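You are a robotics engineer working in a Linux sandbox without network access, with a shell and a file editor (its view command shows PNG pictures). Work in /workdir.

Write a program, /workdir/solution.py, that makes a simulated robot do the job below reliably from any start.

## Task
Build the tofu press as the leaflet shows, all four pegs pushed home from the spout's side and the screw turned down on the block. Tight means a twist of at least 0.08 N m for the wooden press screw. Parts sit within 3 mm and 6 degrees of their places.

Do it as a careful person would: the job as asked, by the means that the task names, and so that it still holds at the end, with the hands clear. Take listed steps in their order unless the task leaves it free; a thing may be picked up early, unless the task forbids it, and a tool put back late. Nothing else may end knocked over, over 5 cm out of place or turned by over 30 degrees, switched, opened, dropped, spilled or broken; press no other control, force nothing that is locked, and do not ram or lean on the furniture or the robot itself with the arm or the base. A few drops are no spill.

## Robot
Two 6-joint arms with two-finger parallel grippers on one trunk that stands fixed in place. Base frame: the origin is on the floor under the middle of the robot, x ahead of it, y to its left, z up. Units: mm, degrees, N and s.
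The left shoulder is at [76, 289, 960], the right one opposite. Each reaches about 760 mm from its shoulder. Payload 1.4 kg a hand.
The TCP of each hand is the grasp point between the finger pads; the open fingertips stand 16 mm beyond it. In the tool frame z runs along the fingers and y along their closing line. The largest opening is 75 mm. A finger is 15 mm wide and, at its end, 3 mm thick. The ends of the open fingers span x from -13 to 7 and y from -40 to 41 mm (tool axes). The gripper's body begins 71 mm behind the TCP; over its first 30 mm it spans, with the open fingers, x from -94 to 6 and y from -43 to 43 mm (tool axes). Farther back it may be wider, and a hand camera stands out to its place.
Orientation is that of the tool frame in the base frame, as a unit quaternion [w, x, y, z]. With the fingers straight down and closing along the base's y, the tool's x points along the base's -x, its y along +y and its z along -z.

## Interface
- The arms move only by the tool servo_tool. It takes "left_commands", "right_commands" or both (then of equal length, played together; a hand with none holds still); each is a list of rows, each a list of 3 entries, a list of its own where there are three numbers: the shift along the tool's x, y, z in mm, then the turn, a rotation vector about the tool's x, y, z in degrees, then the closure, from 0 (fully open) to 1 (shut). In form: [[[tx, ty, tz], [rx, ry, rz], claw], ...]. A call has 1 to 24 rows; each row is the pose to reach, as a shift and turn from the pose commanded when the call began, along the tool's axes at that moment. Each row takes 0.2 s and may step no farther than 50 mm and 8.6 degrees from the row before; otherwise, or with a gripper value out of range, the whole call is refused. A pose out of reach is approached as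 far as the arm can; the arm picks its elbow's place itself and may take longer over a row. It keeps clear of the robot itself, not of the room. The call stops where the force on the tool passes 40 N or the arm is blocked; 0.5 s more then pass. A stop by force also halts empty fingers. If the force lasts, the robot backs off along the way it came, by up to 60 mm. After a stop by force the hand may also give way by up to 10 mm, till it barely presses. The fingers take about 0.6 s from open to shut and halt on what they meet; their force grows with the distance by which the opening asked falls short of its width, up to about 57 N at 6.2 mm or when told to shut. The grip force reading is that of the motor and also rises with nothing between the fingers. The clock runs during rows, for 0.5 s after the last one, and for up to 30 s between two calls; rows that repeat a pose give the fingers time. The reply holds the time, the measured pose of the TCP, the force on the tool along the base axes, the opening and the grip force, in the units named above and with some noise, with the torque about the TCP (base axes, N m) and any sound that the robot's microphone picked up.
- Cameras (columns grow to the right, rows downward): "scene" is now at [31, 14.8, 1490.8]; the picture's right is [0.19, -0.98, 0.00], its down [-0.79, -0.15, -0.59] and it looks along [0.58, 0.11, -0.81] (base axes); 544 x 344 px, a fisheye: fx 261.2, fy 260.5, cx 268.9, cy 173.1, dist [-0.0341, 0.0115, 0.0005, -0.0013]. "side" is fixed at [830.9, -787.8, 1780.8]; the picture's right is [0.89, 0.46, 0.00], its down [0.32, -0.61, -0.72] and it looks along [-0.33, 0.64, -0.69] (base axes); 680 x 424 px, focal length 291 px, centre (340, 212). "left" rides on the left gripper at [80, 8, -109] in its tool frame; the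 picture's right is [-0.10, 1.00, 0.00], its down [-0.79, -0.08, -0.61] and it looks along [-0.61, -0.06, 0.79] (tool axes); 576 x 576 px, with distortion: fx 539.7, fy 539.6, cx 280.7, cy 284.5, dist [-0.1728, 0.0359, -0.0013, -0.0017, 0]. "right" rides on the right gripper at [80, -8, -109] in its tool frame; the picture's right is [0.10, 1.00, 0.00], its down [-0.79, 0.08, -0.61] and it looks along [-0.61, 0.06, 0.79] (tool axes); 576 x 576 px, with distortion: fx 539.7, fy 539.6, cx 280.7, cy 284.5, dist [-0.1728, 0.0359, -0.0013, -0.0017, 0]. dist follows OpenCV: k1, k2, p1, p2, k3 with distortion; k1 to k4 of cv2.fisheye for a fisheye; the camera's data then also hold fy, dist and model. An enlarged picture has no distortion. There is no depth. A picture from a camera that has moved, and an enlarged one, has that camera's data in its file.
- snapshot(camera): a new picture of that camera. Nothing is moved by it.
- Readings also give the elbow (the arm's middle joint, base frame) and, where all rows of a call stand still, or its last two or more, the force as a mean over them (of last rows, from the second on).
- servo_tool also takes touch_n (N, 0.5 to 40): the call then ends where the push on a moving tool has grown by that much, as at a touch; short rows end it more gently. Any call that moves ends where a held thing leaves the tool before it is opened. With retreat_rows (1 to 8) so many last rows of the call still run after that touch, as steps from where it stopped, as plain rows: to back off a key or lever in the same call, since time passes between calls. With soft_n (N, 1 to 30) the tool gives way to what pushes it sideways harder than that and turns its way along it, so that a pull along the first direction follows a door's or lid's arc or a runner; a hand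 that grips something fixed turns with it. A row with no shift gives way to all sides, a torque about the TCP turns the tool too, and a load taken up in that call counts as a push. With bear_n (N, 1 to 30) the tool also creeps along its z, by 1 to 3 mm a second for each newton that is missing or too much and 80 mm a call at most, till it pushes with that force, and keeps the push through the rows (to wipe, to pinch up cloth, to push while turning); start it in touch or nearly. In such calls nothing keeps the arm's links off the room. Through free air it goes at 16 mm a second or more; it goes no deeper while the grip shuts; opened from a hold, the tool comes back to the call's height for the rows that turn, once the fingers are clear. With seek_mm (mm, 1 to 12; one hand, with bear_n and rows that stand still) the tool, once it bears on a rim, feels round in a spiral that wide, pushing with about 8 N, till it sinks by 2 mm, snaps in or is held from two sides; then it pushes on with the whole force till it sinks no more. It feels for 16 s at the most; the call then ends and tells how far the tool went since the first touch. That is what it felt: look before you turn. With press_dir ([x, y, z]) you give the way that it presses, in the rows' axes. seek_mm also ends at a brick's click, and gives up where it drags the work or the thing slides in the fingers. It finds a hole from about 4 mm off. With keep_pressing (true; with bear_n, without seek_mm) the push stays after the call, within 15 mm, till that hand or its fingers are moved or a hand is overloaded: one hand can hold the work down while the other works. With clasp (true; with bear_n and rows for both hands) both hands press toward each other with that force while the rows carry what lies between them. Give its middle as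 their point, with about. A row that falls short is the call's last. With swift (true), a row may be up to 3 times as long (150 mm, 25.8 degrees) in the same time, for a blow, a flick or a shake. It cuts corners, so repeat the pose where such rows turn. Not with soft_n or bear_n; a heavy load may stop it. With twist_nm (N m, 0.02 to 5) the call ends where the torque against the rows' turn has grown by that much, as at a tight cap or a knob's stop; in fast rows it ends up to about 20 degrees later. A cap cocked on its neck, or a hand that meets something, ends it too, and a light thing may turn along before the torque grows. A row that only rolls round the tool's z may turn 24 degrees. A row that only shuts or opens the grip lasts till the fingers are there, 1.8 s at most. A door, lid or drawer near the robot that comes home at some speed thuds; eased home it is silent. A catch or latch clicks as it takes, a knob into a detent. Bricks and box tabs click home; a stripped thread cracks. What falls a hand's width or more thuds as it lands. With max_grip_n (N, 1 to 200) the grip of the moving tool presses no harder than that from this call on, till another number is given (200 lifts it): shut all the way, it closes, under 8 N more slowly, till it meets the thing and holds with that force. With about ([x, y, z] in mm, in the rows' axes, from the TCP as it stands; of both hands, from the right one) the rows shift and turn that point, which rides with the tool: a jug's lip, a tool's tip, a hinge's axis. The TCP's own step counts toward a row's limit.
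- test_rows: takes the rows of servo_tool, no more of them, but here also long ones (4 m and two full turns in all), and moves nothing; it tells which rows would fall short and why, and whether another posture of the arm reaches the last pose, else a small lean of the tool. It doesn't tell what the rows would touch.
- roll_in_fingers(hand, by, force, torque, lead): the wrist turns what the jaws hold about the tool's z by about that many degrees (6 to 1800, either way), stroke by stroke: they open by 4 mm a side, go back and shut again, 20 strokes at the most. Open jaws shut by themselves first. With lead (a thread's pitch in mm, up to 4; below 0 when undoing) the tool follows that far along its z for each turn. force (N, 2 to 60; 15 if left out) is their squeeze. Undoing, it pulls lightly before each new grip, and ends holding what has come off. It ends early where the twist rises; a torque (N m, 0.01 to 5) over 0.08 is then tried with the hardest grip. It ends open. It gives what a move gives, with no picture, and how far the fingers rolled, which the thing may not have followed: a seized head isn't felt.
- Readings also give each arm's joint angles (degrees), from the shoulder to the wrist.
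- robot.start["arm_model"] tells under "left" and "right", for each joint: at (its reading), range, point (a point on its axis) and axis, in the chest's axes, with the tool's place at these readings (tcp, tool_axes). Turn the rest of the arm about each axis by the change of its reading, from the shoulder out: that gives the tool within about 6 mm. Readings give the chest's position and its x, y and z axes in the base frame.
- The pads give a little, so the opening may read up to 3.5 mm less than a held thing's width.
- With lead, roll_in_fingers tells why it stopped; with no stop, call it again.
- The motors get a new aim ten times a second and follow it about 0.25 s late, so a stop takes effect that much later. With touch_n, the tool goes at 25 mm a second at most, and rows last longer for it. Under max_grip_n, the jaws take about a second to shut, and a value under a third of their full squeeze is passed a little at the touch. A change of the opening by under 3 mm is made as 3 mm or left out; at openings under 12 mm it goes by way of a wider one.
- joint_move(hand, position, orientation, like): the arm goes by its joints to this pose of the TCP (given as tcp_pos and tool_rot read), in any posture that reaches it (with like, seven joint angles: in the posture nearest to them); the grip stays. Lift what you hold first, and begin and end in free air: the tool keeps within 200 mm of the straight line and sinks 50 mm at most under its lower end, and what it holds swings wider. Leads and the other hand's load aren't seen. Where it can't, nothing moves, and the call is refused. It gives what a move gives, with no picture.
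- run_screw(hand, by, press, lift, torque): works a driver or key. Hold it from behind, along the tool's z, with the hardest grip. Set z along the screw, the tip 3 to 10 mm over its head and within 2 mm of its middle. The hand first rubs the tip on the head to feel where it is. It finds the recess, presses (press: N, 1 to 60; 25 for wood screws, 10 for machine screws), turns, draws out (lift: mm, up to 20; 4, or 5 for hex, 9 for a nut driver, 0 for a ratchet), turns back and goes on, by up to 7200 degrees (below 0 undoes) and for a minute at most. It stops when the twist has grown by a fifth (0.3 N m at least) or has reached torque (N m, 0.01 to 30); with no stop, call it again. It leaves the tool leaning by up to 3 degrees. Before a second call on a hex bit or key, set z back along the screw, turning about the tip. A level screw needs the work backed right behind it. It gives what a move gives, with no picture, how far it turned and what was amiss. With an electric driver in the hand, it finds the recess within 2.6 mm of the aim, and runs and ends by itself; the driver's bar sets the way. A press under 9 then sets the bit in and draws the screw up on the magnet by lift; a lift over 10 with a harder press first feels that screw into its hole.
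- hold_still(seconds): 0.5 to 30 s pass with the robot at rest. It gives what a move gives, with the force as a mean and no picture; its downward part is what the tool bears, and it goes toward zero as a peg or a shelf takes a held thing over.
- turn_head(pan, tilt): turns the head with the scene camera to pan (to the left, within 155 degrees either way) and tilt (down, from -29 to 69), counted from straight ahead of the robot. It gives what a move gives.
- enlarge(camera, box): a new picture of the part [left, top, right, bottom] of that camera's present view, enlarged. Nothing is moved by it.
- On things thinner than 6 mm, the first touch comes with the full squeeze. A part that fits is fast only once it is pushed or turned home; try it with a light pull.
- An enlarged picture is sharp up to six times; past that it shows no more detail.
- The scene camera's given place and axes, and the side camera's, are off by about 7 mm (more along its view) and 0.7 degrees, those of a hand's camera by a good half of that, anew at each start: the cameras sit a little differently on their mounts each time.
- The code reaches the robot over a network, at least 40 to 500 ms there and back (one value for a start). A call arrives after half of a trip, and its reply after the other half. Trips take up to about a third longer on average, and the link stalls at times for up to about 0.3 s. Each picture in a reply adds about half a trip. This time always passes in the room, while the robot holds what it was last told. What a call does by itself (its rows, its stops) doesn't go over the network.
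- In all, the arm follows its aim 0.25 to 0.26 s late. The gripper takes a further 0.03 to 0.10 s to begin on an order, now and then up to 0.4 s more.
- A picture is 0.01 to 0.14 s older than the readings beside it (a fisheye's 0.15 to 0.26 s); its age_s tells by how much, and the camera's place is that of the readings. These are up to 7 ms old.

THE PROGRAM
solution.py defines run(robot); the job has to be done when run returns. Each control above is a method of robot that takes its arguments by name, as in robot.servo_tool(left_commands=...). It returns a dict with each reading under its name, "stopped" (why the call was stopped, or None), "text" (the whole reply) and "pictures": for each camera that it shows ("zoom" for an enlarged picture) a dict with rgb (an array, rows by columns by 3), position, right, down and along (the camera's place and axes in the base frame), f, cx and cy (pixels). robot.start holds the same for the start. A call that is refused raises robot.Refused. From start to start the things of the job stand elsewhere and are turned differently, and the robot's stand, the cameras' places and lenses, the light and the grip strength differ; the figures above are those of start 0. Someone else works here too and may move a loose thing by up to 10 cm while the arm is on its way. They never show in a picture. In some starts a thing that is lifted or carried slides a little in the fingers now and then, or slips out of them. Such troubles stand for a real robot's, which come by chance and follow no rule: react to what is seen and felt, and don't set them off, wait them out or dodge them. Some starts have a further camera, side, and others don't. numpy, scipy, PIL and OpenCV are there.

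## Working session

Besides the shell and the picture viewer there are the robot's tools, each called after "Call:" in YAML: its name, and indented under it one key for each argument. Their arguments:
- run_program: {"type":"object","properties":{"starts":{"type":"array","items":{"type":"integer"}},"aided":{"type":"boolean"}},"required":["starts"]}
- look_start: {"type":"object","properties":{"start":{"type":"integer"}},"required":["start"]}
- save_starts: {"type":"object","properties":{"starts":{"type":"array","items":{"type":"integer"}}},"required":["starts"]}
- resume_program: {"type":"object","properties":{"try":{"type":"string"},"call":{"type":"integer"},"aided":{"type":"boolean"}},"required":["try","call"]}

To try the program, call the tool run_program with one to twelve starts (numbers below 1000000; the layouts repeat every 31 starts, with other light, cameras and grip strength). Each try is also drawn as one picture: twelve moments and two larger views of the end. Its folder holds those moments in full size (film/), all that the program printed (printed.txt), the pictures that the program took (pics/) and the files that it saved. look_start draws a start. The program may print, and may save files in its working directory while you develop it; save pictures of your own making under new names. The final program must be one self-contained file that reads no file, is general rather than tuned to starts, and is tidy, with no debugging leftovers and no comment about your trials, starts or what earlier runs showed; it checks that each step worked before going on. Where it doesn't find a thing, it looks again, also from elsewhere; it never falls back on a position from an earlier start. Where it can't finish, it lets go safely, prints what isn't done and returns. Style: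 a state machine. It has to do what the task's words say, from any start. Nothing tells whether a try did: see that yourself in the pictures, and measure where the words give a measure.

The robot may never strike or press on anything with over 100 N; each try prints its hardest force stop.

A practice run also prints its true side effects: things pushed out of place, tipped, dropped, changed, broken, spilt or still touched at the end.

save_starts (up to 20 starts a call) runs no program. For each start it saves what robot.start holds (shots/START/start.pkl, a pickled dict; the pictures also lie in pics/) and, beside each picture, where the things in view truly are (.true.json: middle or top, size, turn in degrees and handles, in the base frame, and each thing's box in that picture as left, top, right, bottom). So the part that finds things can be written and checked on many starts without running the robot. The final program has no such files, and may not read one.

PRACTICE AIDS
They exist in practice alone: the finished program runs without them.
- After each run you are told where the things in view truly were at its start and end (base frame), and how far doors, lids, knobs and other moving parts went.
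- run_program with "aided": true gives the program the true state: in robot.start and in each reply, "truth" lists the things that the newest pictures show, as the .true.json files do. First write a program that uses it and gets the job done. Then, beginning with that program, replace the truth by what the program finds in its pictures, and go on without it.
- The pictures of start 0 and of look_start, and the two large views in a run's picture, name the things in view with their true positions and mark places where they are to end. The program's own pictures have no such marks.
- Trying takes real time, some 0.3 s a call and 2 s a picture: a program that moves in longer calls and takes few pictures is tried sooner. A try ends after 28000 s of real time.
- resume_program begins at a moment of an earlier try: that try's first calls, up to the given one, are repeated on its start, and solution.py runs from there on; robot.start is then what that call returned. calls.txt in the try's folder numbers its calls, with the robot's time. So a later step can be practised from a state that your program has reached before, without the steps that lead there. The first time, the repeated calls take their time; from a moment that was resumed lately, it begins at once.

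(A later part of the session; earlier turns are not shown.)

```bash
cd /workdir; ls; ls runs | tail -15; wc -l src/*; cat build.sh dev.sh; cat st.py | head -60
```

```text
a1.py
a2.py
a3.py
a4.py
a5.py
a6.py
a7.py
a8.py
b1.py
b2.py
body2.pkl
bp.py
build.sh
c1.py
dbg.py
dev.sh
devprog.py
e_a.py
e_b.py
e_c.py
e_d.py
e_e.py
e_f.py
e_g.py
e_h.py
e_i.py
e_j.py
e_k.py
e_l.py
e_m.py
e_n.py
ed.py
f1.py
f2.py
fake.py
fin.py
fing.pkl
fits_beam.pkl
fits_block.pkl
fits_end_board.pkl
fits_grate.pkl
fits_lid.pkl
fits_long_board.pkl
fits_peg.pkl
fits_screw.pkl
fits_upright.pkl
ft.sh
fv.py
g1.py
g2.py
g3.py
g4.py
g5.py
g6.py
g7.py
g8.py
g9.py
h1.py
h2.py
h3.py
h4.py
h5.py
h6.py
h7.py
h8.py
h9.py
i1.py
i2.py
i3.py
i4.py
i5.py
i6.py
k1.py
k2.py
k3.py
kin0.py
lg.py
m1.py
mkw.py
mont.py
mounts.pkl
mv.py
o1.txt
o2.txt
ov.py
p1.py
ph.py
pics
pk2png.py
prog.py
q1.py
q1a.pkl
q1b.pkl
q2.pkl
q2.py
q3.py
q4.py
q5.py
r_cross.py
rp.py
runs
s1.py
s2.py
s_bang.py
sh.py
shots
smoke.py
solution.py
src
src_bak1
src_bak2
src_bak3
src_bak4
src_bak5
src_bak6
st.py
start0
sv.pkl
sv0.py
sv1.py
sv2.pkl
sv2.py
t1.py
t2.py
t3.py
t4.py
t5.py
t6.py
t_cross.py
tr.py
v.sh
v1.py
v2.py
v3.py
w_66.pkl
w_71.pkl
wi.py
wi2.py
worlds
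xl.py
020_start80
021_start68
022_start44
023_start110
023_start20
023_start21
023_start22
023_start23
023_start24
023_start25
023_start26
023_start27
023_start28
023_start29
023_start30
   239 src/10_geometry.py
   198 src/20_parts.py
   358 src/30_belief.py
   287 src/40_arm.py
   199 src/50_survey.py
   284 src/55_world.py
   406 src/60_plan.py
   363 src/70_skills.py
   201 src/80_machine.py
    22 src/e1.py
    48 src/e2.py
    68 src/e3.py
    36 src/e4.py
    38 src/e5.py
    39 src/e6.py
    21 src/e7.py
    25 src/x_base.py
   153 src/x_dev.py
    31 src/x_kin.py
    12 src/x_log.py
    21 src/x_y.py
  3049 total
#!/bin/bash
cd /workdir; cat src/[0-9]*.py > prog.py
#!/bin/bash
# dev.sh 'extra python' : builds the instrumented solution.py
cd /workdir; ./build.sh; cat prog.py src/x_dev.py > devprog.py; (cat devprog.py; echo "$1") > solution.py; python -c "import ast;ast.parse(open('solution.py').read())"
# compact story of a run: one line per move
import sys,re
for d in sys.argv[1:]:
    print('==',d); line=''; t0=0
    for l in open('runs/%s/dev.txt'%d):
        w=l.split()
        if len(w)<3 or not w[0].isdigit(): continue
        k=w[2]; nums=lambda s:[float(x) for x in re.findall(r'-?\d+\.\d*',s)]
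        if k=='PLAN' or k in('RAKE','PUSH_HOME','TIGHTEN','RECOVER','FINISH'):
            if line: print(line[:260])
            line='%s %ds '%(w[0],float(w[1]))+(re.sub(r'\[.*\] step','',' '.join(w[3:])).replace(' board','').replace('cost ','').replace('None None 0','aside') if k=='PLAN' else k)+':'
            ax=0 if 'peg' in l else 2
        elif k in('PRESS','ENTER','PECK'): line+=' %s%.0f'%({'PRESS':'','ENTER':'e','PECK':'p'}[k],abs(nums(l.split('rel')[1])[ax]))
        elif k=='WITHDRAW': line+=' W'
        elif k=='SEATED': line+=' OK'+re.search(r'\[.*?\]',l).group(0).replace('  ',' ')
        elif k=='TROUBLE:': line+=' !!'+' '.join(w[3:])[:70]
        elif k in('SOUND','STOPPED','REFUSED'): line+=' '+k
    print(line[:260])
```

```bash
cd /workdir; python st.py runs/023_start30 2>&1 | tail -70; ls runs/023_start30 runs/023_start30/film
```

```text
== runs/023_start30
Traceback (most recent call last):
  File "/workdir/st.py", line 5, in <module>
    for l in open('runs/%s/dev.txt'%d):
             ~~~~^^^^^^^^^^^^^^^^^^^^^
FileNotFoundError: [Errno 2] No such file or directory: 'runs/runs/023_start30/dev.txt'
runs/023_start30:
calls.txt
ck
dev.txt
film
film.png
log.pkl
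ov
pics
printed.txt
solution.py

runs/023_start30/film:
00_0s.png
01_44s.png
02_74s.png
03_94s.png
04_134s.png
05_169s.png
06_212s.png
07_264s.png
08_330s.png
09_404s.png
10_525s.png
11_622s.png
```

```bash
cd /workdir; python st.py 023_start30 2>&1 | tail -70; cat runs/023_start30/printed.txt | tail -20
```

```text
== 023_start30
22 62s block left 2.7 w45  aside:
41 98s screw left 6.6 w57  aside:
61 143s base left 1.9 w49  aside:
76 169s long left 1.3 w17  0 (-1, -1) 0: e2 0 OK[-0.  0.2 0.2]
101 203s long left 1.5 w17  1 (1, -1) 0: e1 1 OK[-0.  0.4 0.4]
125 237s end left 3.7 w12  aside:
143 269s end left 3.5 w12  2 (1, 1) 0: e68 33 W e40 27 W e45 40 W e26 26 W !!the end board does not go in
195 348s RECOVER: SOUND
205 369s RECOVER: !!no long board is found
215 376s RECOVER: !!no long board is found
222 376s RECOVER: !!no long board is found
229 376s RECOVER: !!no long board is found
236 376s RECOVER: !!no long board is found
243 376s RECOVER: !!no long board is found
250 376s RECOVER: !!no long board is found
257 376s RECOVER: !!no long board is found
fit: the end board does not go in
search: no long board is found
search: no long board is found
search: no long board is found
search: no long board is found
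search: no long board is found
search: no long board is found
search: no long board is found
search: no long board is found
Not done: long board not fitted, end board not fitted, end board not fitted, grate not fitted, lid not fitted, block not fitted, upright not fitted, upright not fitted, peg not fitted, peg not fitted, beam not fitted, peg not fitted, peg not fitted, screw not fitted, screw not tight
steps 1 troubles 9 calls 264 clock 376.1 cpu 308
```

```bash
cd /workdir; cat src/70_skills.py
```

```text
# ---------------------------------------------------------------- handling the parts

def wound(T, angle):
    """The screw's pose after a clockwise turn."""
    return shifted(turned(T, -angle * EZ), -angle * PITCH / 360 * EZ)


class Hands:
    """What the arms can do: go somewhere, take hold, fit a part, let go."""
    TIGHT_LAG = 2.2

    def __init__(self, world):
        self.world, self.planner = world, Planner(world)

    def travel(self, arm, goal, opening):
        """Go through free air to a posture, slowing down at each corner of the way; the fingers move once they are clear."""
        path, last = [], arm.q
        for k, corner in enumerate(self.planner.way(arm, goal, opening)):
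            if np.abs(corner - last).max() > 0.1:
                count = int(1.25 * len(arm.spaced(last, [corner], 44, 7.6))) + 2
                share = np.arange(1, count + 1) / count
                path += list(last + (corner - last) * (share - np.sin(2 * np.pi * share) / 4 / np.pi)[:, None])
            last = corner
            if k == 0 and not arm.held and abs(opening - arm.width) > 2:
                arm.follow(path)
                path, arm.claw = [], 1 - opening / arm.OPEN
        arm.follow(path)
        if arm.held:
            self.check_hold(arm)
            arm.held.shake([1.5, 0.1, 1.5, 0.2, 2.5, 0.2])

    def park(self, arm):
        if not arm.parked:
            self.travel(arm, arm.parking, arm.width)

    def clear(self, arm):
        """Let go of anything between the fingers, draw them back and park."""
        if not arm.parked:
            arm.ease()
            arm.held = None
            if arm.claw == 1 and arm.width > 3:
                arm.jaws(arm.width + 14)
            arm.glide([arm.pose @ frame((0, 0, -Planner.STANDOFF))], 8, free=False)
            self.park(arm)

    def go(self, arm, pose, opening=0.0):
        """Bring the tool to a pose, with the other arm out of the way."""
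        goal, room = arm.solve(pose)
        if room < -3:
            raise Trouble(f"the {arm.name} arm does not reach")
        for other in self.world.arms:
            if other is not arm:
                self.park(other)
        self.travel(arm, goal, opening)

    def check_hold(self, arm):
        if arm.width < arm.span - 2.5:
            raise Trouble(f"the {arm.held.name} has slipped out of the {arm.name} hand")

    def confirm(self, arm, part):
        """Look at a part with a hand; if that does not bear it out, or the base where it shows, with the head as well."""
        world = self.world
        scores = {world.base: 1, part: 0, **world.look(arm, watch=[part])}
        for body in dict.fromkeys([part, world.base]):
            if scores[body] < body.least and world.look(None, body.middle, watch=[body]).get(body, 0) < body.least:
                raise Trouble(f"the {body.name} is not where it was expected")
        return scores

    def take(self, move):
        """Put the open fingers around a part, as it is seen from near by, and shut them on it.

        Tells whether it did; it does not if the part turns out to lie otherwise than the plan had it.
        """
        arm, part = move.arm, move.part
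        if part.parent is self.world.table:
            part.shake([1.5, 1.5, 0, 0, 0, 1.5])
        offset, planned = move.start @ move.grip, carry(part.world(), part.kind.probes)

        def tool(back=0.0):
            return part.world() @ offset @ frame((0, 0, -back))

        opening, brink = self.planner.opening(move, tool(), 3.5), self.planner.brink(move)
        self.go(arm, tool(Planner.STANDOFF), opening)
        self.confirm(arm, part)
        if np.abs(carry(part.world(), part.kind.probes) - planned).max() > 9:
            return False
        arm.glide([tool(brink)], 5)
        self.confirm(arm, part)
        arm.settle(tool(brink), vec(3, 3, 3) - 1.8 * np.abs(tool()[:3, 1]), 3)
        for back in np.linspace(brink, 0, 2 + (opening < move.width + 15))[1:]:
            arm.glide([tool(back)], 6)
            short = length(gap(tool(back), arm.pose)[0])
            if short > np.clip(brink - back - 9, 6, 10):
                raise Trouble(f"the {arm.name} hand has met something on its way to the {part.name}")
        arm.settle(tool(0 if short < 6 else short + 1), 2.2, 2)
        arm.jaws(0)
        if not -5 < arm.width - move.width < 2.5:
            arm.jaws(opening)
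            raise Trouble(f"the {arm.name} hand has missed the {part.name}")
        arm.span = arm.width
        if part.parent is self.world.table and part is not self.world.base:
            seen = inverse(arm.pose) @ tool()
            pinched = frame(seen[:3, 3] * (1, 0, 1), turn(turn_of(seen) * EY))
            part.put(arm.pose @ pinched @ inverse(move.grip), [1.2, 0.25, max(short - 3, 1.2), 0.5, 2, 0.5], arm.hand, np.zeros(3))
            arm.held, part.origin = part, part.world()
        return True

    def lift(self, arm, height=Planner.LIFT):
        arm.load = arm.held.kind.weight
        arm.glide([shifted(arm.pose, height * EZ)], 6)
        self.check_hold(arm)
        self.confirm(arm, arm.held)

    def let_go(self, move):
        """Open the fingers and draw them back the way they point."""
        arm = move.arm
        arm.ease()
        arm.held = None
        arm.jaws(self.planner.opening(move, arm.pose))
        arm.glide([arm.pose @ frame((0, 0, -Planner.STANDOFF))], 8, free=False)

    def lay_down(self, move):
        arm, part = move.arm, move.part

        def tool(height):
            return shifted(move.end, height * EZ) @ inverse(part.pose)

        self.go(arm, tool(Planner.LIFT))
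        self.confirm(arm, part)
        arm.glide([tool(5)], 6)
        arm.glide([tool(-2.5)], 2.5, free=False)
        if (arm.pose - tool(0))[2, 3] > 8:
            raise Trouble(f"something lies where the {part.name} was to be laid")
        self.world.lay(part, part.world(), 2, 2)
        self.let_go(move)
        self.confirm(arm, part)

    def drag(self, move):
        """Slide the base, held by a socket, over the table."""
        arm, base = move.arm, self.world.base
        offset = inverse(arm.pose) @ base.world()
        for _ in range(3):
            shift, rot = gap(base.world(), move.end)
            if length(shift[:2]) < 15 and abs(rot[2]) < 7:
                break
            weight = BASE_WEIGHT + sum(part.kind.weight for part in self.world.parts if part.parent is base)
            arm.glide([move.end @ inverse(offset)], 9, push=(0.68 * weight * unit(shift * (1, 1, 0)), offset[:3, 3]), free=False)
            self.world.lay(base, arm.pose @ offset, 4, 3)
        self.let_go(move)
        self.confirm(arm, base)

    def rake(self, arm, part, pose, pull):
        """Hook the open fingers behind a part that is too far to be gripped, and draw it nearer."""
        def tool(height):
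            return shifted(part.world() @ offset, height * EZ)

        offset = inverse(part.world()) @ pose
        self.go(arm, tool(40), Planner.RAKE)
        self.confirm(arm, part)
        arm.glide([tool(24)], 5)
        arm.settle(tool(24), 2.0, 2)
        arm.glide([tool(0)], 6)
        start = arm.pose
        arm.glide([shifted(tool(0), pull)], 9, push=(0.8 * unit(pull), vec(0, 0, 12)), free=False)
        moved = (arm.pose[:3, 3] - start[:3, 3]) * (1, 1, 0)
        self.world.lay(part, shifted(part.world(), moved - 8 * unit(pull)), 5, 5)
        arm.glide([shifted(arm.pose, 4 * EZ - 6 * unit(pull)), shifted(arm.pose, 45 * EZ)], 8)
        self.confirm(arm, part)

    def push_home(self, peg):
        """Push a peg that is caught in its hole with the shut fingertips, ever harder, until its head is home."""
        world = self.world
        arm, local = self.planner.poke(peg)

        def tool(back):
            return world.seat(peg.step) @ frame((-back, 0, 0)) @ local

        def left():
            return -(inverse(world.seat(peg.step)) @ arm.pose @ inverse(local))[0, 3]

        self.go(arm, tool(world.left(peg) + 26), Planner.PEEK)
        self.confirm(arm, peg)
        arm.jaws(0)
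        arm.glide([tool(world.left(peg) + 7)], 5)
        arm.settle(tool(world.left(peg) + 7), 2.0, 3, FINGERTIP[None])
        for force in (1, 3, 6, 9):
            arm.glide([tool(-1.5)], 4, push=(force * world.seat(peg.step)[:3, 0], FINGERTIP), free=False)
            if left() < 0.8 and force > 1:
                break
        rest = np.clip(left(), 0, max(world.left(peg), 0))
        peg.put(world.seat(peg.step) @ peg.step.pose(rest) @ peg.twin, [1.5, 0.4, 0.4, 0.5, 0.5, 0.5], world.base)
        world.base.shake([1.5, 0.7, 0, 0, 0, 0.4])
        arm.glide([tool(rest + 26)], 6, free=False)
        arm.jaws(Planner.PEEK)
        self.confirm(arm, peg)

    def twist(self, move):
        """Turn the screw on by the wrist, in ever smaller steps as it nears the block. Tells whether it is tight.

        The wrist is a soft spring: once the screw stands, the tool lags behind its aim.
        """
        arm, screw, least = move.arm, move.part, self.TIGHT_LAG + 1
        grip, done, stands = inverse(screw.world()) @ arm.pose, 0.0, 0
        while stands < 2 and (stands or done < move.end - least):
            room = self.world.headroom() - done * PITCH / 360
            goal = done + (least if stands else max(min(25 * (room - 1.8), move.end - done), least))
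            angles = np.linspace(done, goal, int((goal - done) / 15) + 2)[1:]
            arm.glide([wound(screw.world(), angle) @ grip for angle in angles], 11, push=(-0.5 * EZ, np.zeros(3)), free=False,
                      twist_nm=0.6 if goal - done > 2 * least else 5)
            done = -gap(screw.world() @ grip, arm.pose)[1][2]
            stands = stands + 1 if goal - done > self.TIGHT_LAG else 0
        screw.put(wound(screw.world(), done), [0.5, 0.5, 0.15, 0.5, 0.5, 3], self.world.base)
        self.let_go(move)
        self.confirm(arm, screw)
        return stands > 0


class Fitting:
    """Brings a held part into its seat."""

    def __init__(self, hands, move, step):
        self.hands, self.world, self.move, self.step = hands, hands.world, move, step
        self.arm, self.part = move.arm, move.part
        self.signs, self.upset = move.signs, False

    def tool(self, relative):
        """The tool's pose that puts the part in a pose relative to its seat."""
        return self.world.seat(self.step) @ relative @ self.move.end @ inverse(self.part.pose)

    def relative(self):
        return inverse(self.world.seat(self.step)) @ self.part.world() @ inverse(self.move.end)

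    def left(self):
        """How far the hindmost of the part's leading corners is from home."""
        return ((self.step.tips - carry(self.relative(), self.step.tips)) @ self.step.way).max()

    def beside(self):
        """Whether the part is beside its way rather than in it."""
        return np.abs((carry(self.relative(), self.step.tips) - self.step.tips) * (1 - np.abs(self.step.way))).max() > 7

    def tips(self):
        """The part's leading corners in the tool's frame."""
        return carry(self.part.pose @ inverse(self.move.end), self.step.tips)

    def observe(self):
        """Look from two sides, and note whether a part that is to take this one has been upset."""
        scores = self.hands.confirm(self.arm, self.part)
        self.upset = any(scores.get(self.world.holder(host), 1) < 0.25 for host, _ in self.step.hosts)
        self.world.look(None, carry(self.arm.pose, self.tips().mean(0)))

    def align(self):
        step, arm = self.step, self.arm
        within = 1.6 + 1.2 * np.abs(step.way)
        arm.glide([self.tool(step.hover(self.signs))], 4)
        self.observe()
        arm.settle(self.tool(step.hover(self.signs)), within, 4, self.tips())

    def enter(self):
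        self.arm.glide([self.tool(pose) for pose in self.step.entry(self.signs)], 2.5, free=False)

    def press(self, poses, force, pace=5.0):
        way = self.world.seat(self.step)[:3, :3] @ self.step.way
        self.arm.glide([self.tool(pose) for pose in poses], pace, push=(force * way, self.tips().mean(0)), free=False)
        self.hands.check_hold(self.arm)

    def wiggle(self, left, size):
        """Poses that circle and rock about the part's way."""
        first, second = np.roll(np.abs(self.step.way), 1), np.roll(np.abs(self.step.way), 2)
        reach = max(self.step.corner.max(), 25)
        return [shifted(turned(self.step.pose(left), 40 * size / reach * np.sin(2 * angle) * self.step.way, self.step.tip),
                        size * (np.cos(angle) * first + np.sin(angle) * second))
                for angle in np.linspace(0, 2 * np.pi, 9)] + [self.step.pose(left)]

    def drift(self):
        """The way that the soft arm goes sideways, in the seat's axes, for each mm that a straight push moves the part."""
        arm, point, axes = self.arm, self.tips().mean(0), self.world.seat(self.step)[:3, :3]
        pushed = arm.q + arm.give(arm.q, axes @ self.step.way, point)
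        moved = (carry(arm.forward(pushed), point) - carry(arm.forward(arm.q), point)) @ axes
        return moved / (moved @ self.step.way) - self.step.way

    def cross(self):
        """Set the part down on the slots' edges, a little to one side and the other, until it passes. Tells whether it did.

        It bears straight down on them, since the least drag tips the boards over.
        """
        step, drift, flat = self.step, self.drift(), vec(1, 0.5, 0)
        error = 0.7 * flat * self.relative()[:3, 3]
        for peck, side in enumerate((0, 0, -1, 1, -1.8, 1.8, -0.5, 0.5, -2.6, 2.6, -3.4, 3.4, -4.2, 4.2, -5, 5)):
            spot = vec(side, self.world.rng.normal(0, 0.4), 0)
            poses = [shifted(step.pose(step.crossing - down), spot - error + drift * np.clip(down - 0.5, 0, 6))
                     for down in (-4, -3, 0.5, 6.5, 11)]
            self.press(poses[:-1], 0, 3)
            if self.left() < step.crossing - 3.5:
                self.press(poses[-1:], 0, 3)
                if self.left() < step.crossing - 7.5:
                    return True
            else:
                error = np.clip(error + 0.6 * flat * (self.relative()[:3, 3] - spot), -4, 4)
            if peck % 4 == 3:
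                self.review()
                if self.upset:
                    break
        return False

    def review(self):
        """Look again after the part has met with resistance."""
        self.part.shake([0.5, 0.1, 0.5, 0.3, 1, 0.3])
        self.world.base.shake([0.4, 0.4, 0, 0, 0, 0.15])
        self.observe()

    def descend(self, end, last_push):
        """Go on in stages until so many mm are left; where the part sticks, wiggle and push harder. Tells whether it got there."""
        step = self.step
        stalls, stage, best = 0, 9, self.left()
        for _ in range(20):
            before = self.left()
            gate = max([gate for gate in step.gates if gate < before + 4], default=-np.inf)
            goal = max(before - stage, end - 1, gate - 6)
            if stalls:
                self.press(self.wiggle(max(before - 3, end - 1), 1.5 + min(stalls, 3)), 0.6 + stalls, 3)
            else:
                self.press([step.pose(goal)], last_push * (goal < end))
            free = best - self.left() > (2.5 if stalls else max(0.6 * (before - goal), 2.5))
            stalls, stage, best = 0 if free else stalls + 1, 18 if free and not stalls else 9, min(best, self.left())
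            if stalls % 2 or self.left() < end + 3:
                self.review()
                if self.beside() or self.left() < end + 2.4 + 0.3 * stalls:
                    return not self.beside()
                best = max(best, self.left() - 1)
            if stalls >= (3 if self.upset or best > step.depth - 3 else 5):
                break
        return self.part.name == "peg" and self.left() < step.shorts[-1] + 4

    def withdraw(self):
        back = max(self.step.depth + 3 - self.left(), 0)
        start = self.relative() if self.beside() else self.step.pose(self.left())
        self.arm.glide([self.tool(shifted(start, -back * self.step.way))], 5, free=False)

    def attempt(self):
        """One try from the hover; the part is drawn back out unless it got home."""
        home = False
        self.align()
        try:
            self.enter()
            if not self.step.crossing or self.descend(self.step.crossing + 5, 0) and self.cross():
                home = self.descend(self.move.short, 1)
        finally:
            if not home:
                self.withdraw()
        return home

    def run(self):
        self.hands.go(self.arm, self.tool(self.step.hover(self.signs, 14)))
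        self.hands.confirm(self.arm, self.part)
        if not any(self.attempt() for _ in range(4) if not self.upset):
            raise Trouble(f"the {self.part.name} does not go in")
        home = self.world.seat(self.step) @ self.step.pose(max(self.left(), 0) * (self.part.name == "peg")) @ self.move.end
        self.part.put(between(self.part.world(), home, 0.7), [0.6, 0.6, 0.8, 0.5, 0.5, 0.5], self.world.base)
        self.part.step, self.part.twin, self.part.grudges = self.step, self.move.end, 0.0
        self.hands.let_go(self.move)
        self.hands.confirm(self.arm, self.part)
```

View /workdir/runs/023_start30/film.png

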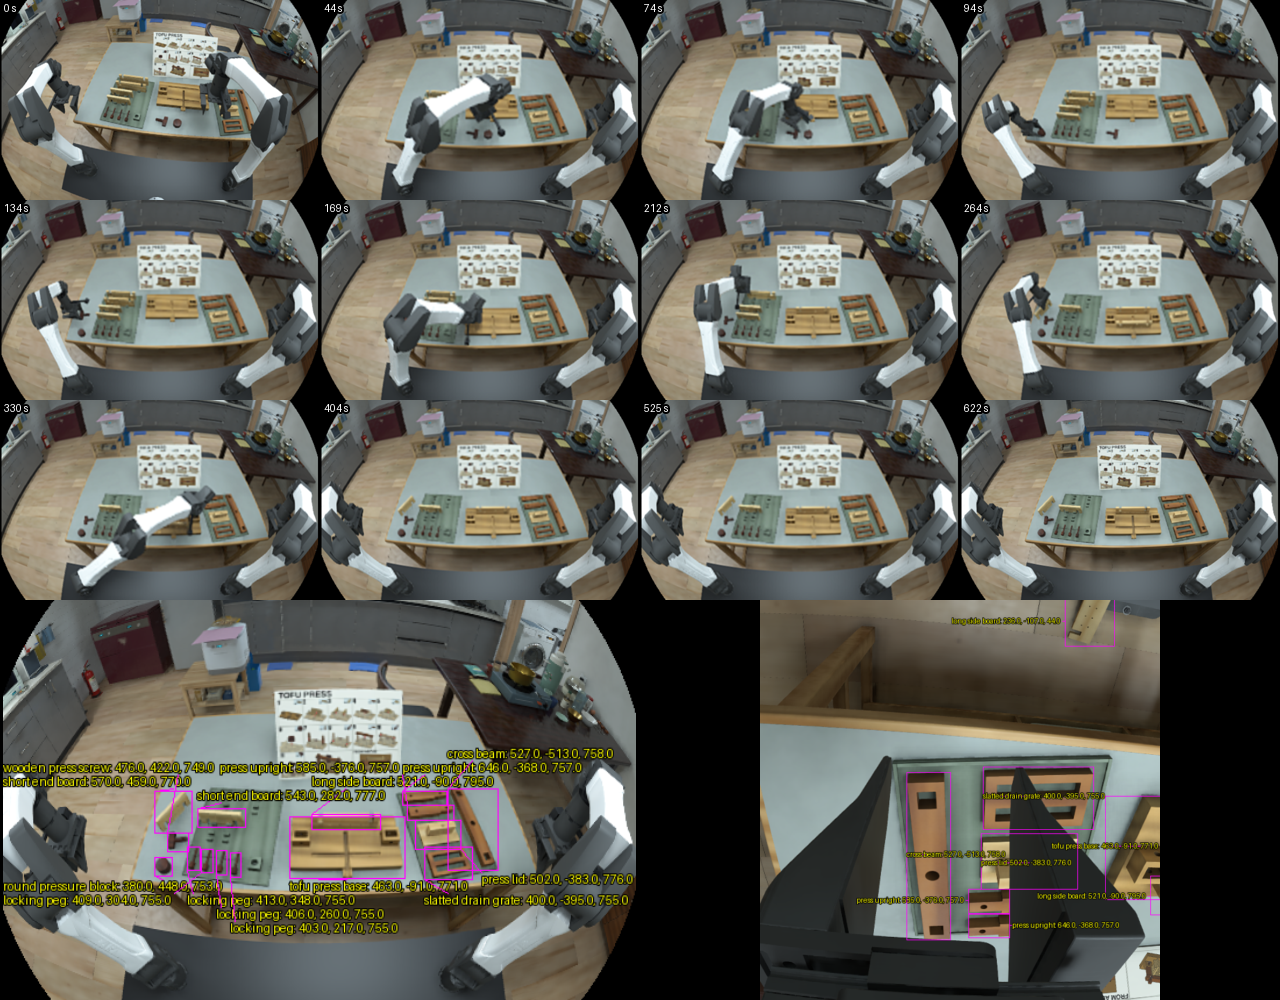

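```bash
cd /workdir; awk '$1>=143 && $1<=206' runs/023_start30/dev.txt | cut -c1-220; ls runs/023_start30/ov | sed -n '1,200p' | tr '\n' ' '
```

```text
 143  269.7   look left 0.2s left:83 end:75 end:68 screw:44 hand [ 0.3 -0.2  0.2][-0.1  0.1 -0. ] | 
 143  269.7 CHOOSE
 143  269.7 PLAN end board left cost 3.5 w12 [533.2 471.9 791.4] [ 0.8 -0.4 -0.5] step 2 (1, 1) 0
 143  269.7 FETCH
 144  274.9     move l 19 err [ 1.2 -0.3  1.8] [ 0.1 -0.2 -0.3]  bias [-0.   0.1  0.1 -0.3 -0.1  0. ] F [ 1.2 -0.1  0. ]  w 32.2
 145  274.9   look left 0.2s left:67 end:78 end:86 screw:72 hand [-0.8  1.3 -0.6][-0.   0.2  0.2] | 
 146  276.4     move l 1 err [-1.3 -0.8 -1.8] [-0.3  0.  -0.1]  bias [ 0.   0.  -0.  -0.2 -0.   0. ] F [ 0.  -0.1  0.4]  w 32.2
 147  276.4   look left 0.1s left:67 end:83 end:88 screw:67 hand [-0.7  0.9  0.4][0.1 0.2 0.1] | 
 148  279.1     move l 8 err [0.1 0.4 0.4] [-0.  -0.  -0.2]  bias [ 0.  -0.   0.1 -0.3  0.1  0.1] F [ 0.4 -0.6  0.3]  w 32.2
 149  280.1   jaws (0,) -> 11.1 hand [-0.2  0.3  0. ][-0. -0.  0.]
 150  282.0     move l 5 err [1.3 0.7 1.1] [ 0.4 -0.4  0.1]  bias [ 0.   0.   0.  -0.2 -0.   0.1] F [ 1.8  1.7 -1. ]  w 10.7
 151  282.0   look left 0.6s left:70 end!29 end:84 hand [-0.1  0.4 -0.1][-0.1  0.1 -0.1] | 
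 152  282.0   look head 0.7s left:68 end:53 end:47 screw:69 block:60 peg:84 peg:75  | end b[11.6 -0.3 15.2][ 0.1 -6.2 -0.3]
 152  282.0 FIT
 154  291.9     move l 31 err [ 0.  -1.   0.1] [-0.2 -0.  -0.1]  bias [ 0.  -0.   0.1 -0.1  0.   0.1] F [ 2.8 -3.4  0.7]  w 10.7
 155  291.9   look left 0.1s right:80 uprig:94 long:89 end:54 hand [-0.9 -1.1 -0.7][ 0.1  0.1 -0.2] | 
 156  293.9     move l 3 err [-0.5 -0.5  1. ] [-0.   0.1 -0. ]  bias [-0.  -0.   0.2 -0.3  0.   0.1] F [ 0.3 -1.7 -0.4]  w 10.7
 157  293.9   look left 0.1s right:81 uprig:97 long:93 end:55 hand [0.4 0.1 0.7][ 0. -0. -0.] | 
 158  293.9   look head 0.2s right:90 base:71 uprig:86 uprig:94 lid:69 long:82  | 
 158  293.9   OBSERVE rel [ 0.1 -2.9 67.1] [-12.   0.   0.] tips [ 0.1 -3.1 65.8]
 158  293.9   ALIGN rel [ 0.1 -2.9 67.1] [-12.   0.   0.] tips [ 0.1 -3.1 65.8]
 159  298.6     move l 16 err [ 1.3 -4.5 15.5] [-1.8 -0.9 -0. ]  bias [-0.  -0.   0.2 -0.3  0.   0.1] F [-1.2  0.9 -0.7]  w 10.7
 159  298.6   ENTER rel [ 2.2 -6.5 67.7] [-1.8 -0.9 -0. ] tips [ 2.1 -6.5 68.7]
 160  299.8     move l 2 err [ -0.9   7.7 -27.1] [2.8 1.4 0.4] push [-0. -0. -0.] bias [-0.  -0.   0.2 -0.3  0.   0.1] F [ 0.5 -0.3  0. ]  w 10.7
 160  299.8   PRESS rel [-3.1 12.  33. ] [2.8 1.4 0.4] tips [-3.2 12.5 31.6]
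 161  299.8   look left 0.2s right:71 base:53 uprig:84 long:65 long:67 end:59 hand [-0.  -1.1  1.3][ 0.1  0.1 -0.2] | end b[-0.5  0.1  1.4][ 0.1 -1.2  0.1]
 162  299.8   look head 0.3s right:93 base:73 long!14 end:51  | 
 162  299.8   OBSERVE rel [-2.5 11.  33.6] [ 3.   0.5 -0.2] tips [-2.5 10.7 33.4]
 163  302.8     move l 6 err [ -2.5   5.4 -28.6] [2.7 1.2 0.6]  bias [-0.  -0.   0.2 -0.3  0.   0.1] F [0.5 0.3 0.3]  w 10.7
 163  302.8   WITHDRAW rel [-9.5 24.6 32.2] [5.7 1.6 0.5] tips [-9.6 25.3 30.8]
 164  305.4     move l 9 err [-1.4  1.3 -9.1] [0.9 0.2 0.2]  bias [-0.1 -0.3  0.1 -0.2 -0.1  0. ] F [-0.4  1.1 -1.3]  w 10.7
 165  305.4   look left 0.6s right:85 uprig:93 long:92 end:60 hand [0.4 0.9 0.3][-0.1  0.1  0.1] | end b[-1.4 -0.5  2.7][ 0.2 -2.8 -0.3]
 166  305.4   look head 0.1s right:90 base:68 uprig:85 lid:72 long:76  | 
 166  305.4   OBSERVE rel [ 1.5 -0.2 55.7] [-11.6  -2.5   0.6] tips [ 1.4  0.8 57.4]
 167  308.0     move l 3 err [ 0.1 -1.   3.1] [-0.3 -0.1  0.1]  bias [-0.1 -0.3  0.3 -0.3 -0.2 -0. ] F [-0.4  2.5 -1.2]  w 10.7
 168  309.0     move l 1 err [ 0.5 -0.6  0.7] [-0.3 -0.3  0.2]  bias [-0.1 -0.2  0.2 -0.2 -0.2 -0.1] F [-0.8  1.2 -0.6]  w 10.7
 168  309.0   ALIGN rel [ 0.9 -3.9 66. ] [-12.3  -0.3   0.2] tips [ 0.9 -3.8 65.1]
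 169  312.9     move l 15 err [ -0.2   1.7 -10.4] [ 0.7  0.8 -0.1]  bias [-0.1 -0.2  0.2 -0.2 -0.2 -0.1] F [ 1.1 -0.7  0.8]  w 10.7
 169  312.9   ENTER rel [-7.5 11.8 39.5] [ 0.7  0.8 -0.1] tips [-7.5 11.7 38.5]
 170  314.3     move l 3 err [ 0.6  7.2 -5.6] [ 2.2 -0.7  1.2] push [ 0. -0. -0.] bias [-0.1 -0.2  0.2 -0.2 -0.2 -0.1] F [0.5 1.6 3.6]  w 10.7
 170  314.3   PRESS rel [-2.4 15.5 26.8] [ 2.2 -0.7  1.2] tips [-2.6 17.  28. ]
 171  314.3   look left 0.2s right:68 base:61 uprig:71 long:96 long:83 end:67 hand [2.6 0.  3.4][-0.2 -0.2  0.1] | 
 172  314.3   look head 0.2s right:92 base:69 long:41 long:61 end:68  | 
 172  314.3   OBSERVE rel [ 0.2 14.5 30.5] [ 2.1 -0.   1.3] tips [ 0.  16.1 30.8]
 173  317.3     move l 7 err [ -0.2   3.2 -21.1] [1.4 0.8 0.5]  bias [-0.1 -0.2  0.2 -0.2 -0.2 -0.1] F [ 1.8 -2.4 -1.3]  w 10.7
 173  317.3   WITHDRAW rel [-5.8 25.1 39.5] [3.5 0.7 1.7] tips [-6.  27.2 39. ]
 174  319.7     move l 7 err [ -1.6   5.5 -11.7] [ 1.6  0.8 -0.1]  bias [-0.1 -0.4 -0.1 -0.2 -0.3  0.1] F [-1.1  3.   0.2]  w 10.7
 175  319.7   look left 0.5s right:85 base:88 uprig:90 long:88 end:71 hand [1.2 0.8 0.7][-0.1  0.   0.1] | end b[-1.5  0.   3.4][-0.1 -3.7  0. ]
 176  319.7   look head 0.2s right:89 base:73 uprig:86 uprig:97 lid:68 long:47  | 
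 176  319.7   OBSERVE rel [ 1.6  5.2 52.5] [-10.4  -2.8   0.4] tips [ 1.5  5.9 54.8]
 177  322.4     move l 4 err [ 0.5 -0.5  2.8] [-0.4 -0.1  0. ]  bias [-0.  -0.3 -0.1 -0.1 -0.2  0. ] F [ 1.5 -1.2 -0.2]  w 10.7
 178  323.5     move l 1 err [-0.5 -2.   3.1] [-0.4 -0.2 -0.2]  bias [-0.1 -0.2 -0.1 -0.1 -0.2  0.1] F [ 1.9 -2.1 -0.3]  w 10.7
 179  324.5     move l 1 err [ 1.2 -0.2  2.4] [-0.4 -0.2  0.1]  bias [-0.  -0.1 -0.1  0.  -0.2  0. ] F [ 2.6 -3.7 -0.1]  w 10.7
 179  324.5   ALIGN rel [ 1.5 -3.6 67.7] [-12.4  -0.2   0.1] tips [ 1.5 -3.6 66.7]
 180  328.6     move l 16 err [ 2.3 -9.6 -2.7] [-2.1 -1.1 -0.2]  bias [-0.  -0.1 -0.1  0.  -0.2  0. ] F [ 1.3 -3.2  3. ]  w 10.7
 180  328.6   ENTER rel [-6.6  2.2 44.9] [-2.1 -1.1 -0.2] tips [-6.6  2.  46. ]
 181  330.0     move l 3 err [ 4.9 -6.   6.3] [-1.7 -1.7  0.1] push [ 0. -0. -0.] bias [-0.  -0.1 -0.1  0.  -0.2  0. ] F [ 0.1 -0.1  4.9]  w 10.7
 181  330.0   PRESS rel [-1.2  3.6 40.2] [-1.7 -1.7  0.1] tips [-1.2  3.8 42.1]
 182  330.0   look left 0.9s right:82 base:81 uprig:88 long:91 end:70 hand [-0.7 -2.1  2.5][-0.5 -0.2 -0.3] | end b[ 1.8  0.1 -4.6][0.4 5.2 0.2]
 183  330.0   look head 0.3s right:92 base:76 lid:70 long!17 end:77  | 
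 183  330.0   OBSERVE rel [-7.   0.9 44.5] [-2.3  3.3 -0.6] tips [-7.1  0.1 40.2]
 184  333.4     move l 3 err [  1.3  -3.8 -11. ] [-0.7 -0.2  0.1]  bias [-0.  -0.1 -0.1  0.  -0.2  0. ] F [ 2.7 -3.3  0.5]  w 10.7
 184  333.4   WITHDRAW rel [-6.6 -0.9 46.9] [-2.9  3.1 -0.5] tips [-6.6 -1.6 42.8]
 185  335.5     move l 5 err [-3.7 -2.9 -1.8] [-0.2 -0.2 -0.8]  bias [-0.2  0.1 -0.4  0.3 -0.1  0.2] F [-1.   1.5 -1.7]  w 10.7
 186  335.5   look left 1.0s right:73 base!13 uprig:91 uprig:89 long!23 long!17 end:64 hand [ -4.9   3.9 -11.6][ 1.5  1.1 -0.1] | end b[-1.1  1.1  1.9][-1.  -2.4  0.5]
 187  335.5   look head 0.1s base:62 long:83  | 
 188  335.5   look head 0.2s right:92 base:70 uprig:84 lid:70 long:77  | 
 188  335.5   OBSERVE rel [-7.2  1.5 50.9] [-9.7 -1.4 -0.1] tips [-7.2  1.4 51.6]
 189  339.2     move l 5 err [ 1.2  1.4 -1.8] [0.3 0.1 0.4]  bias [-0.2 -0.1 -0.2  0.1 -0.2  0.1] F [ 1.1 -1.1 -1. ]  w 10.7
 190  340.3     move l 1 err [ 0.6  0.8 -2.2] [0.  0.  0.1]  bias [-0.1 -0.1 -0.3  0.3 -0.2  0.1] F [-0.2  0.1 -0.5]  w 10.7
 190  340.3   ALIGN rel [ 0.9 -1.9 63.3] [-12.    0.    0.1] tips [ 0.8 -1.9 62. ]
 191  343.9     move l 14 err [ -2.6   6.9 -25.5] [2.8 1.4 0.4]  bias [-0.1 -0.1 -0.3  0.3 -0.2  0.1] F [ 1.6 -1.3  1.8]  w 10.7
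 191  343.9   ENTER rel [-8.2 16.4 25.7] [2.8 1.4 0.4] tips [-8.3 16.9 24.4]
 192  345.6     move l 4 err [-4.3  9.3 -8.1] [2.8 1.  0.5] push [ 0. -0. -0.] bias [-0.1 -0.1 -0.3  0.3 -0.2  0.1] F [-0.3  2.   0.5]  w 10.7
 192  345.6   PRESS rel [-7.3 15.2 25.5] [2.8 1.  0.5] tips [-7.3 15.8 24.6]
 193  345.6   look left 0.3s right:73 base:74 uprig:86 long:84 long:65 end:71 hand [ 3.9 -1.2  6.3][-0.5 -0.3  0. ] | 
 194  345.6   look head 0.3s right:92 base:73 long!12 long:45 end:55  | 
 194  345.6   OBSERVE rel [-2.8 12.7 31.7] [2.2 0.4 0.5] tips [-2.9 13.3 31.4]
 195  348.9     move l 7 err [ -0.3   5.5 -26.6] [2.2 0.8 0.9]  bias [-0.1 -0.1 -0.3  0.3 -0.2  0.1] F [ 2.  -1.7 -1.5]  w 10.7
 195  348.9   WITHDRAW rel [-9.2 26.3 33.1] [4.4 1.1 1.3] tips [-9.3 28.  32.2]
 195  348.9 TROUBLE: the end board does not go in
 195  348.9 TROUBLE
 195  348.9 RECOVER
 195  348.9 PUT_DOWN
 196  358.0 SOUND heard: thud, thud
 197  360.0     move l 28 err [-0.6  2.3  5.5] [0.  0.1 0.3]  bias [-0.   0.1 -0.1 -0.  -0.2  0.1] F [-0.3  0.3 -0.5]  w 10.7
 198  360.0   look left 0.6s left:72 end!28 hand [-0.4  3.1  0.7][-0.2 -0.1  0.2] | 
 199  360.0   look head 0.8s left:63 end:46 end:47 screw:60 block:61 peg:83 peg:73 peg:89  | end b[-2.7 -0.2  6.3][ 0.1 -4.9 -0.1]
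 200  363.5     move l 4 err [-1.  -0.7  1. ] [-0.3  0.  -0.2]  bias [-0.   0.2 -0.2 -0.1 -0.1  0.1] F [-1.1  0.  -0.7]  w 10.7
 201  365.1     move l 4 err [0.6 2.3 1.9] [ 0.  -0.4  0.3]  bias [-0.   0.2 -0.2 -0.1 -0.1  0.1] F [ 1.6  1.4 -0.7]  w 10.7
 203  367.2   jaws (np.float64(32.0),) -> 31.6 hand [ 0.6 -0.1  0.1][ 0.1 -0.2 -0.1]
 204  369.2     move l 6 err [ 1.7  0.8 -0.5] [ 0.1 -0.3 -0. ]  bias [-0.   0.2 -0.2 -0.1 -0.1  0.1] F [ 1.3  0.9 -0.7]  w 31.6
 205  369.2   look left 0.1s left:75 end:76 end:58 hand [-0.1  0.5  0.5][ 0.   0.1 -0.1] | end b[-1.8 -0.2 -0. ][-0.  -0.  -0.1]
 205  369.2 RECOVER
0008_s.jpg 0010.jpg 0012.jpg 0014.jpg 0018.jpg 0020.jpg 0022.jpg 0026.jpg 0028.jpg 0032.jpg 0035.jpg 0041.jpg 0045.jpg 0047.jpg 0051.jpg 0055.jpg 0061.jpg 0065.jpg 0067.jpg 0076.jpg 0079.jpg 0081.jpg 0086.jpg 0088.jpg 0090.jpg 0091.jpg 0096.jpg 0097.jpg 0101.jpg 0104.jpg 0106.jpg 0111.jpg 0113.jpg 0115.jpg 0116.jpg 0120.jpg 0121.jpg 0125.jpg 0129.jpg 0131.jpg 0135.jpg 0137.jpg 0143.jpg 0145.jpg 0147.jpg 0151.jpg 0152.jpg 0155.jpg 0157.jpg 0158.jpg 0161.jpg 0162.jpg 0165.jpg 0166.jpg 0171.jpg 0172.jpg 0175.jpg 0176.jpg 0182.jpg 0183.jpg 0186.jpg 0187.jpg 0188.jpg 0193.jpg 0194.jpg 0198.jpg 0199.jpg 0205.jpg 0212_s.jpg 0213.jpg 0214.jpg 0215.jpg 0219_s.jpg 0220.jpg 0221.jpg 0222.jpg 0226_s.jpg 0227.jpg 0228.jpg 0229.jpg 0233_s.jpg 0234.jpg 0235.jpg 0236.jpg 0240_s.jpg 0241.jpg 0242.jpg 0243.jpg 0247_s.jpg 0248.jpg 0249.jpg 0250.jpg 0254_s.jpg 0255.jpg 0256.jpg 0257.jpg 0261_s.jpg 0262.jpg 0263.jpg 0264.jpg 
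```

```bash
cd /workdir; cat src/80_machine.py; cat sh.py
```

```text
# ---------------------------------------------------------------- the state machine

class Job:
    """Each state is a method that does its part and names the next state. Any trouble leads to recover."""
    MOST_TROUBLES, MOST_STATES = 16, 400

    def __init__(self, robot):
        self.world = World(robot)
        self.hands = Hands(self.world)
        self.planner = self.hands.planner
        self.state, self.move, self.step = "start", None, None
        self.states = self.troubles = self.fumbles = self.pushes = self.strokes = 0
        self.tight, self.unsure = False, []

    def run(self):
        while self.state:
            self.advance()
        self.report()

    def advance(self):
        self.states += 1
        try:
            self.state = getattr(self, self.state)()
        except (Trouble, self.world.robot.Refused, ValueError, IndexError, cv2.error) as trouble:
            print(f"{self.state}: {trouble}")
            if self.state in ("fetch", "fit", "lay_down", "tighten") and isinstance(self.move, Move):
                self.planner.resent(self.move)
            self.troubles += 1
            self.state = "recover" if self.troubles < self.MOST_TROUBLES + 5 else None

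    def report(self):
        missing = [f"{step.kind.name} not fitted" for step in STEPS if not self.world.holder(step)]
        missing += ["peg not home"] * len(self.proud(3)) + ["screw not tight"] * (not self.tight)
        print("Not done: " + ", ".join(missing) if missing else "The press is built and its screw is tight.")

    def proud(self, by):
        return [part for part in self.world.parts if part.name == "peg" and part.step and self.world.left(part) > by]

    def allowance(self):
        """How far a peg may stand out before it gets a push: more while the screw is under way, and after each push."""
        first, most = (2.1, 2.8) if self.tight else (3.5, 3.8) if self.strokes else (1.3, 3.8)
        return min(first + 0.2 * self.pushes, most)

    def start(self):
        for arm in self.world.arms:
            self.hands.park(arm)
        self.world.aim_head()
        self.world.survey()
        return "calibrate"

    def calibrate(self):
        """Learn how each camera sits on its hand and how the joints are off, by looking at the fingers and the kit."""
        world = self.world
        x, y, z = world.base.middle
        for arm in world.arms:
            for out, yaw, tilt, opening in ((60, 0, 0, 75), (40, 45, 15, 25), (-110, -35, 25, 50)):
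                R = turn(yaw * arm.side * EZ) @ turn(-tilt * EY) @ DOWN
                self.hands.go(arm, frame((min(x - 170, 400), y - arm.side * (170 + out), z + 150), R), opening)
                world.look(arm, fingers=True, tries=8)
        return "choose"

    def choose(self):
        """Plan the next move: push a peg home, bring the base to its berth, or take the leaflet's next step."""
        world, planner = self.world, self.planner
        self.move, self.fumbles = None, 0
        if self.troubles >= self.MOST_TROUBLES or self.states > self.MOST_STATES:
            return "finish"
        if world.changed:
            return "recover"
        if self.unsure or self.proud(self.allowance()):
            return "push_home"
        self.pushes = 0
        if self.tight:
            return "finish"
        if not world.base.known:
            raise Trouble("the base is not found")
        berth = planner.berth()
        if berth is not None:
            self.step = None
            for part in planner.blockers(berth)[:1]:
                self.move = planner.away(part, berth)
                return self.chosen(part)
            self.move = planner.haul(berth)
            if self.move:
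                return "fetch"
        step = next((step for step in STEPS if not world.holder(step)), None)
        if step is None:
            return "tighten"
        parts = [part for part in world.lying() if part.kind is step.kind]
        if not parts:
            self.step = step
            return "search"
        self.move, self.step = planner.toward(parts, step)
        return self.chosen(min(parts, key=lambda part: part.middle[0]))

    def chosen(self, part):
        """Go on with the planned move. Without one, rake the part nearer; failing that too, clear a neighbour away."""
        planner = self.planner
        if self.move:
            return "fetch"
        self.move = planner.hook(part)
        if self.move:
            return "rake"
        for other in planner.neighbours(part) * (planner.daring > 1):
            self.move, self.step = planner.away(other, self.world.base.world()), None
            if self.move:
                return "fetch"
        planner.daring, part.known = min(planner.daring + 1, 3), False
        raise Trouble(f"the {part.name} is out of reach")

    def search(self):
        """The next step's part is not found on the table: it may have fallen into its place."""
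        part = next(part for part in self.world.parts if part.kind is self.step.kind and not part.known)
        for arm in self.world.arms:
            self.hands.park(arm)
        self.world.suppose(part, self.step, self.world.SEEN + 0.08)
        if not part.known:
            raise Trouble(f"no {part.name} is found")
        return "choose"

    def rake(self):
        self.hands.rake(*self.move)
        return "choose"

    def fetch(self):
        if not self.hands.take(self.move):
            return "choose"
        if self.move.part is self.world.base:
            return "drag"
        self.hands.lift(self.move.arm)
        return "fit" if self.step else "lay_down"

    def drag(self):
        self.hands.drag(self.move)
        return "choose"

    def lay_down(self):
        self.hands.lay_down(self.move)
        return "choose"

    def fit(self):
        Fitting(self.hands, self.move, self.step).run()
        self.planner.daring = 0
        return "inspect" if self.world.astray(self.move.part) or self.step is STEPS[-1] else "choose"

    def push_home(self):
        peg = self.unsure.pop() if self.unsure else max(self.proud(0), key=self.world.left)
        self.pushes += 1
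        self.hands.push_home(peg)
        if self.pushes > 5 and peg in self.proud(2.8):
            raise Trouble("the peg does not go home")
        return "inspect" if self.tight and not self.unsure else "choose"

    def tighten(self):
        """One stroke of the screw. Turning works the beam's pegs out a little, so they get another push at the end."""
        world = self.world
        self.move = self.planner.stroke(world.holder(STEPS[-1]))
        self.strokes += 1
        if self.hands.take(self.move) and self.hands.twist(self.move):
            if world.headroom() > 4:
                raise Trouble("the screw sticks over the block")
            self.tight, self.unsure = True, [world.holder(step) for step in STEPS[-3:-1]]
        return "inspect" if self.tight or self.strokes % 4 == 0 else "choose"

    def inspect(self):
        for arm in self.world.arms:
            self.hands.park(arm)
        self.world.inspect()
        return "choose"

    def recover(self):
        """Lay down what a hand still holds, get the hands clear and take stock."""
        world, lost = self.world, None
        for arm in world.arms:
            if arm.held and (arm.width < arm.span - 2.5 or self.fumbles > 1):
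                lost = arm.held
                world.loose(lost, False)
            elif arm.held:
                return "put_down"
            self.hands.clear(arm)
        if lost and self.step and length((lost.middle - world.seat(self.step)[:3, 3])[:2]) < 60:
            world.suppose(lost, self.step, world.SURE)
        world.survey()
        return "inspect"

    def put_down(self):
        """Lay a part down at a free place, or else where it came from."""
        self.fumbles += 1
        self.move = (self.fumbles < 2 and self.planner.aside(self.move)) or self.move._replace(end=self.move.part.origin)
        self.hands.lay_down(self.move)
        return "recover"

    def finish(self):
        for arm in self.world.arms:
            self.hands.clear(arm)


def run(robot):
    Job(robot).run()
import sys,cv2,lg
d=sys.argv[1]; cols=int(sys.argv[2]); sc=float(sys.argv[3])
import glob
ims=[cv2.imread(sorted(glob.glob('runs/%s/ov/%04d*.jpg'%(d,int(n))))[0])[:,:,::-1] for n in sys.argv[4:]]
ims=[cv2.resize(i,None,fx=576/i.shape[0],fy=576/i.shape[0],interpolation=cv2.INTER_AREA) for i in ims]
lg.sheet(ims,cols,'m',sc)
```

```bash
cd /workdir; python sh.py 023_start30 4 0.62 137 145 147 151 155 157 161 165 171 175 182 186 193
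```

```text
(no output)
```

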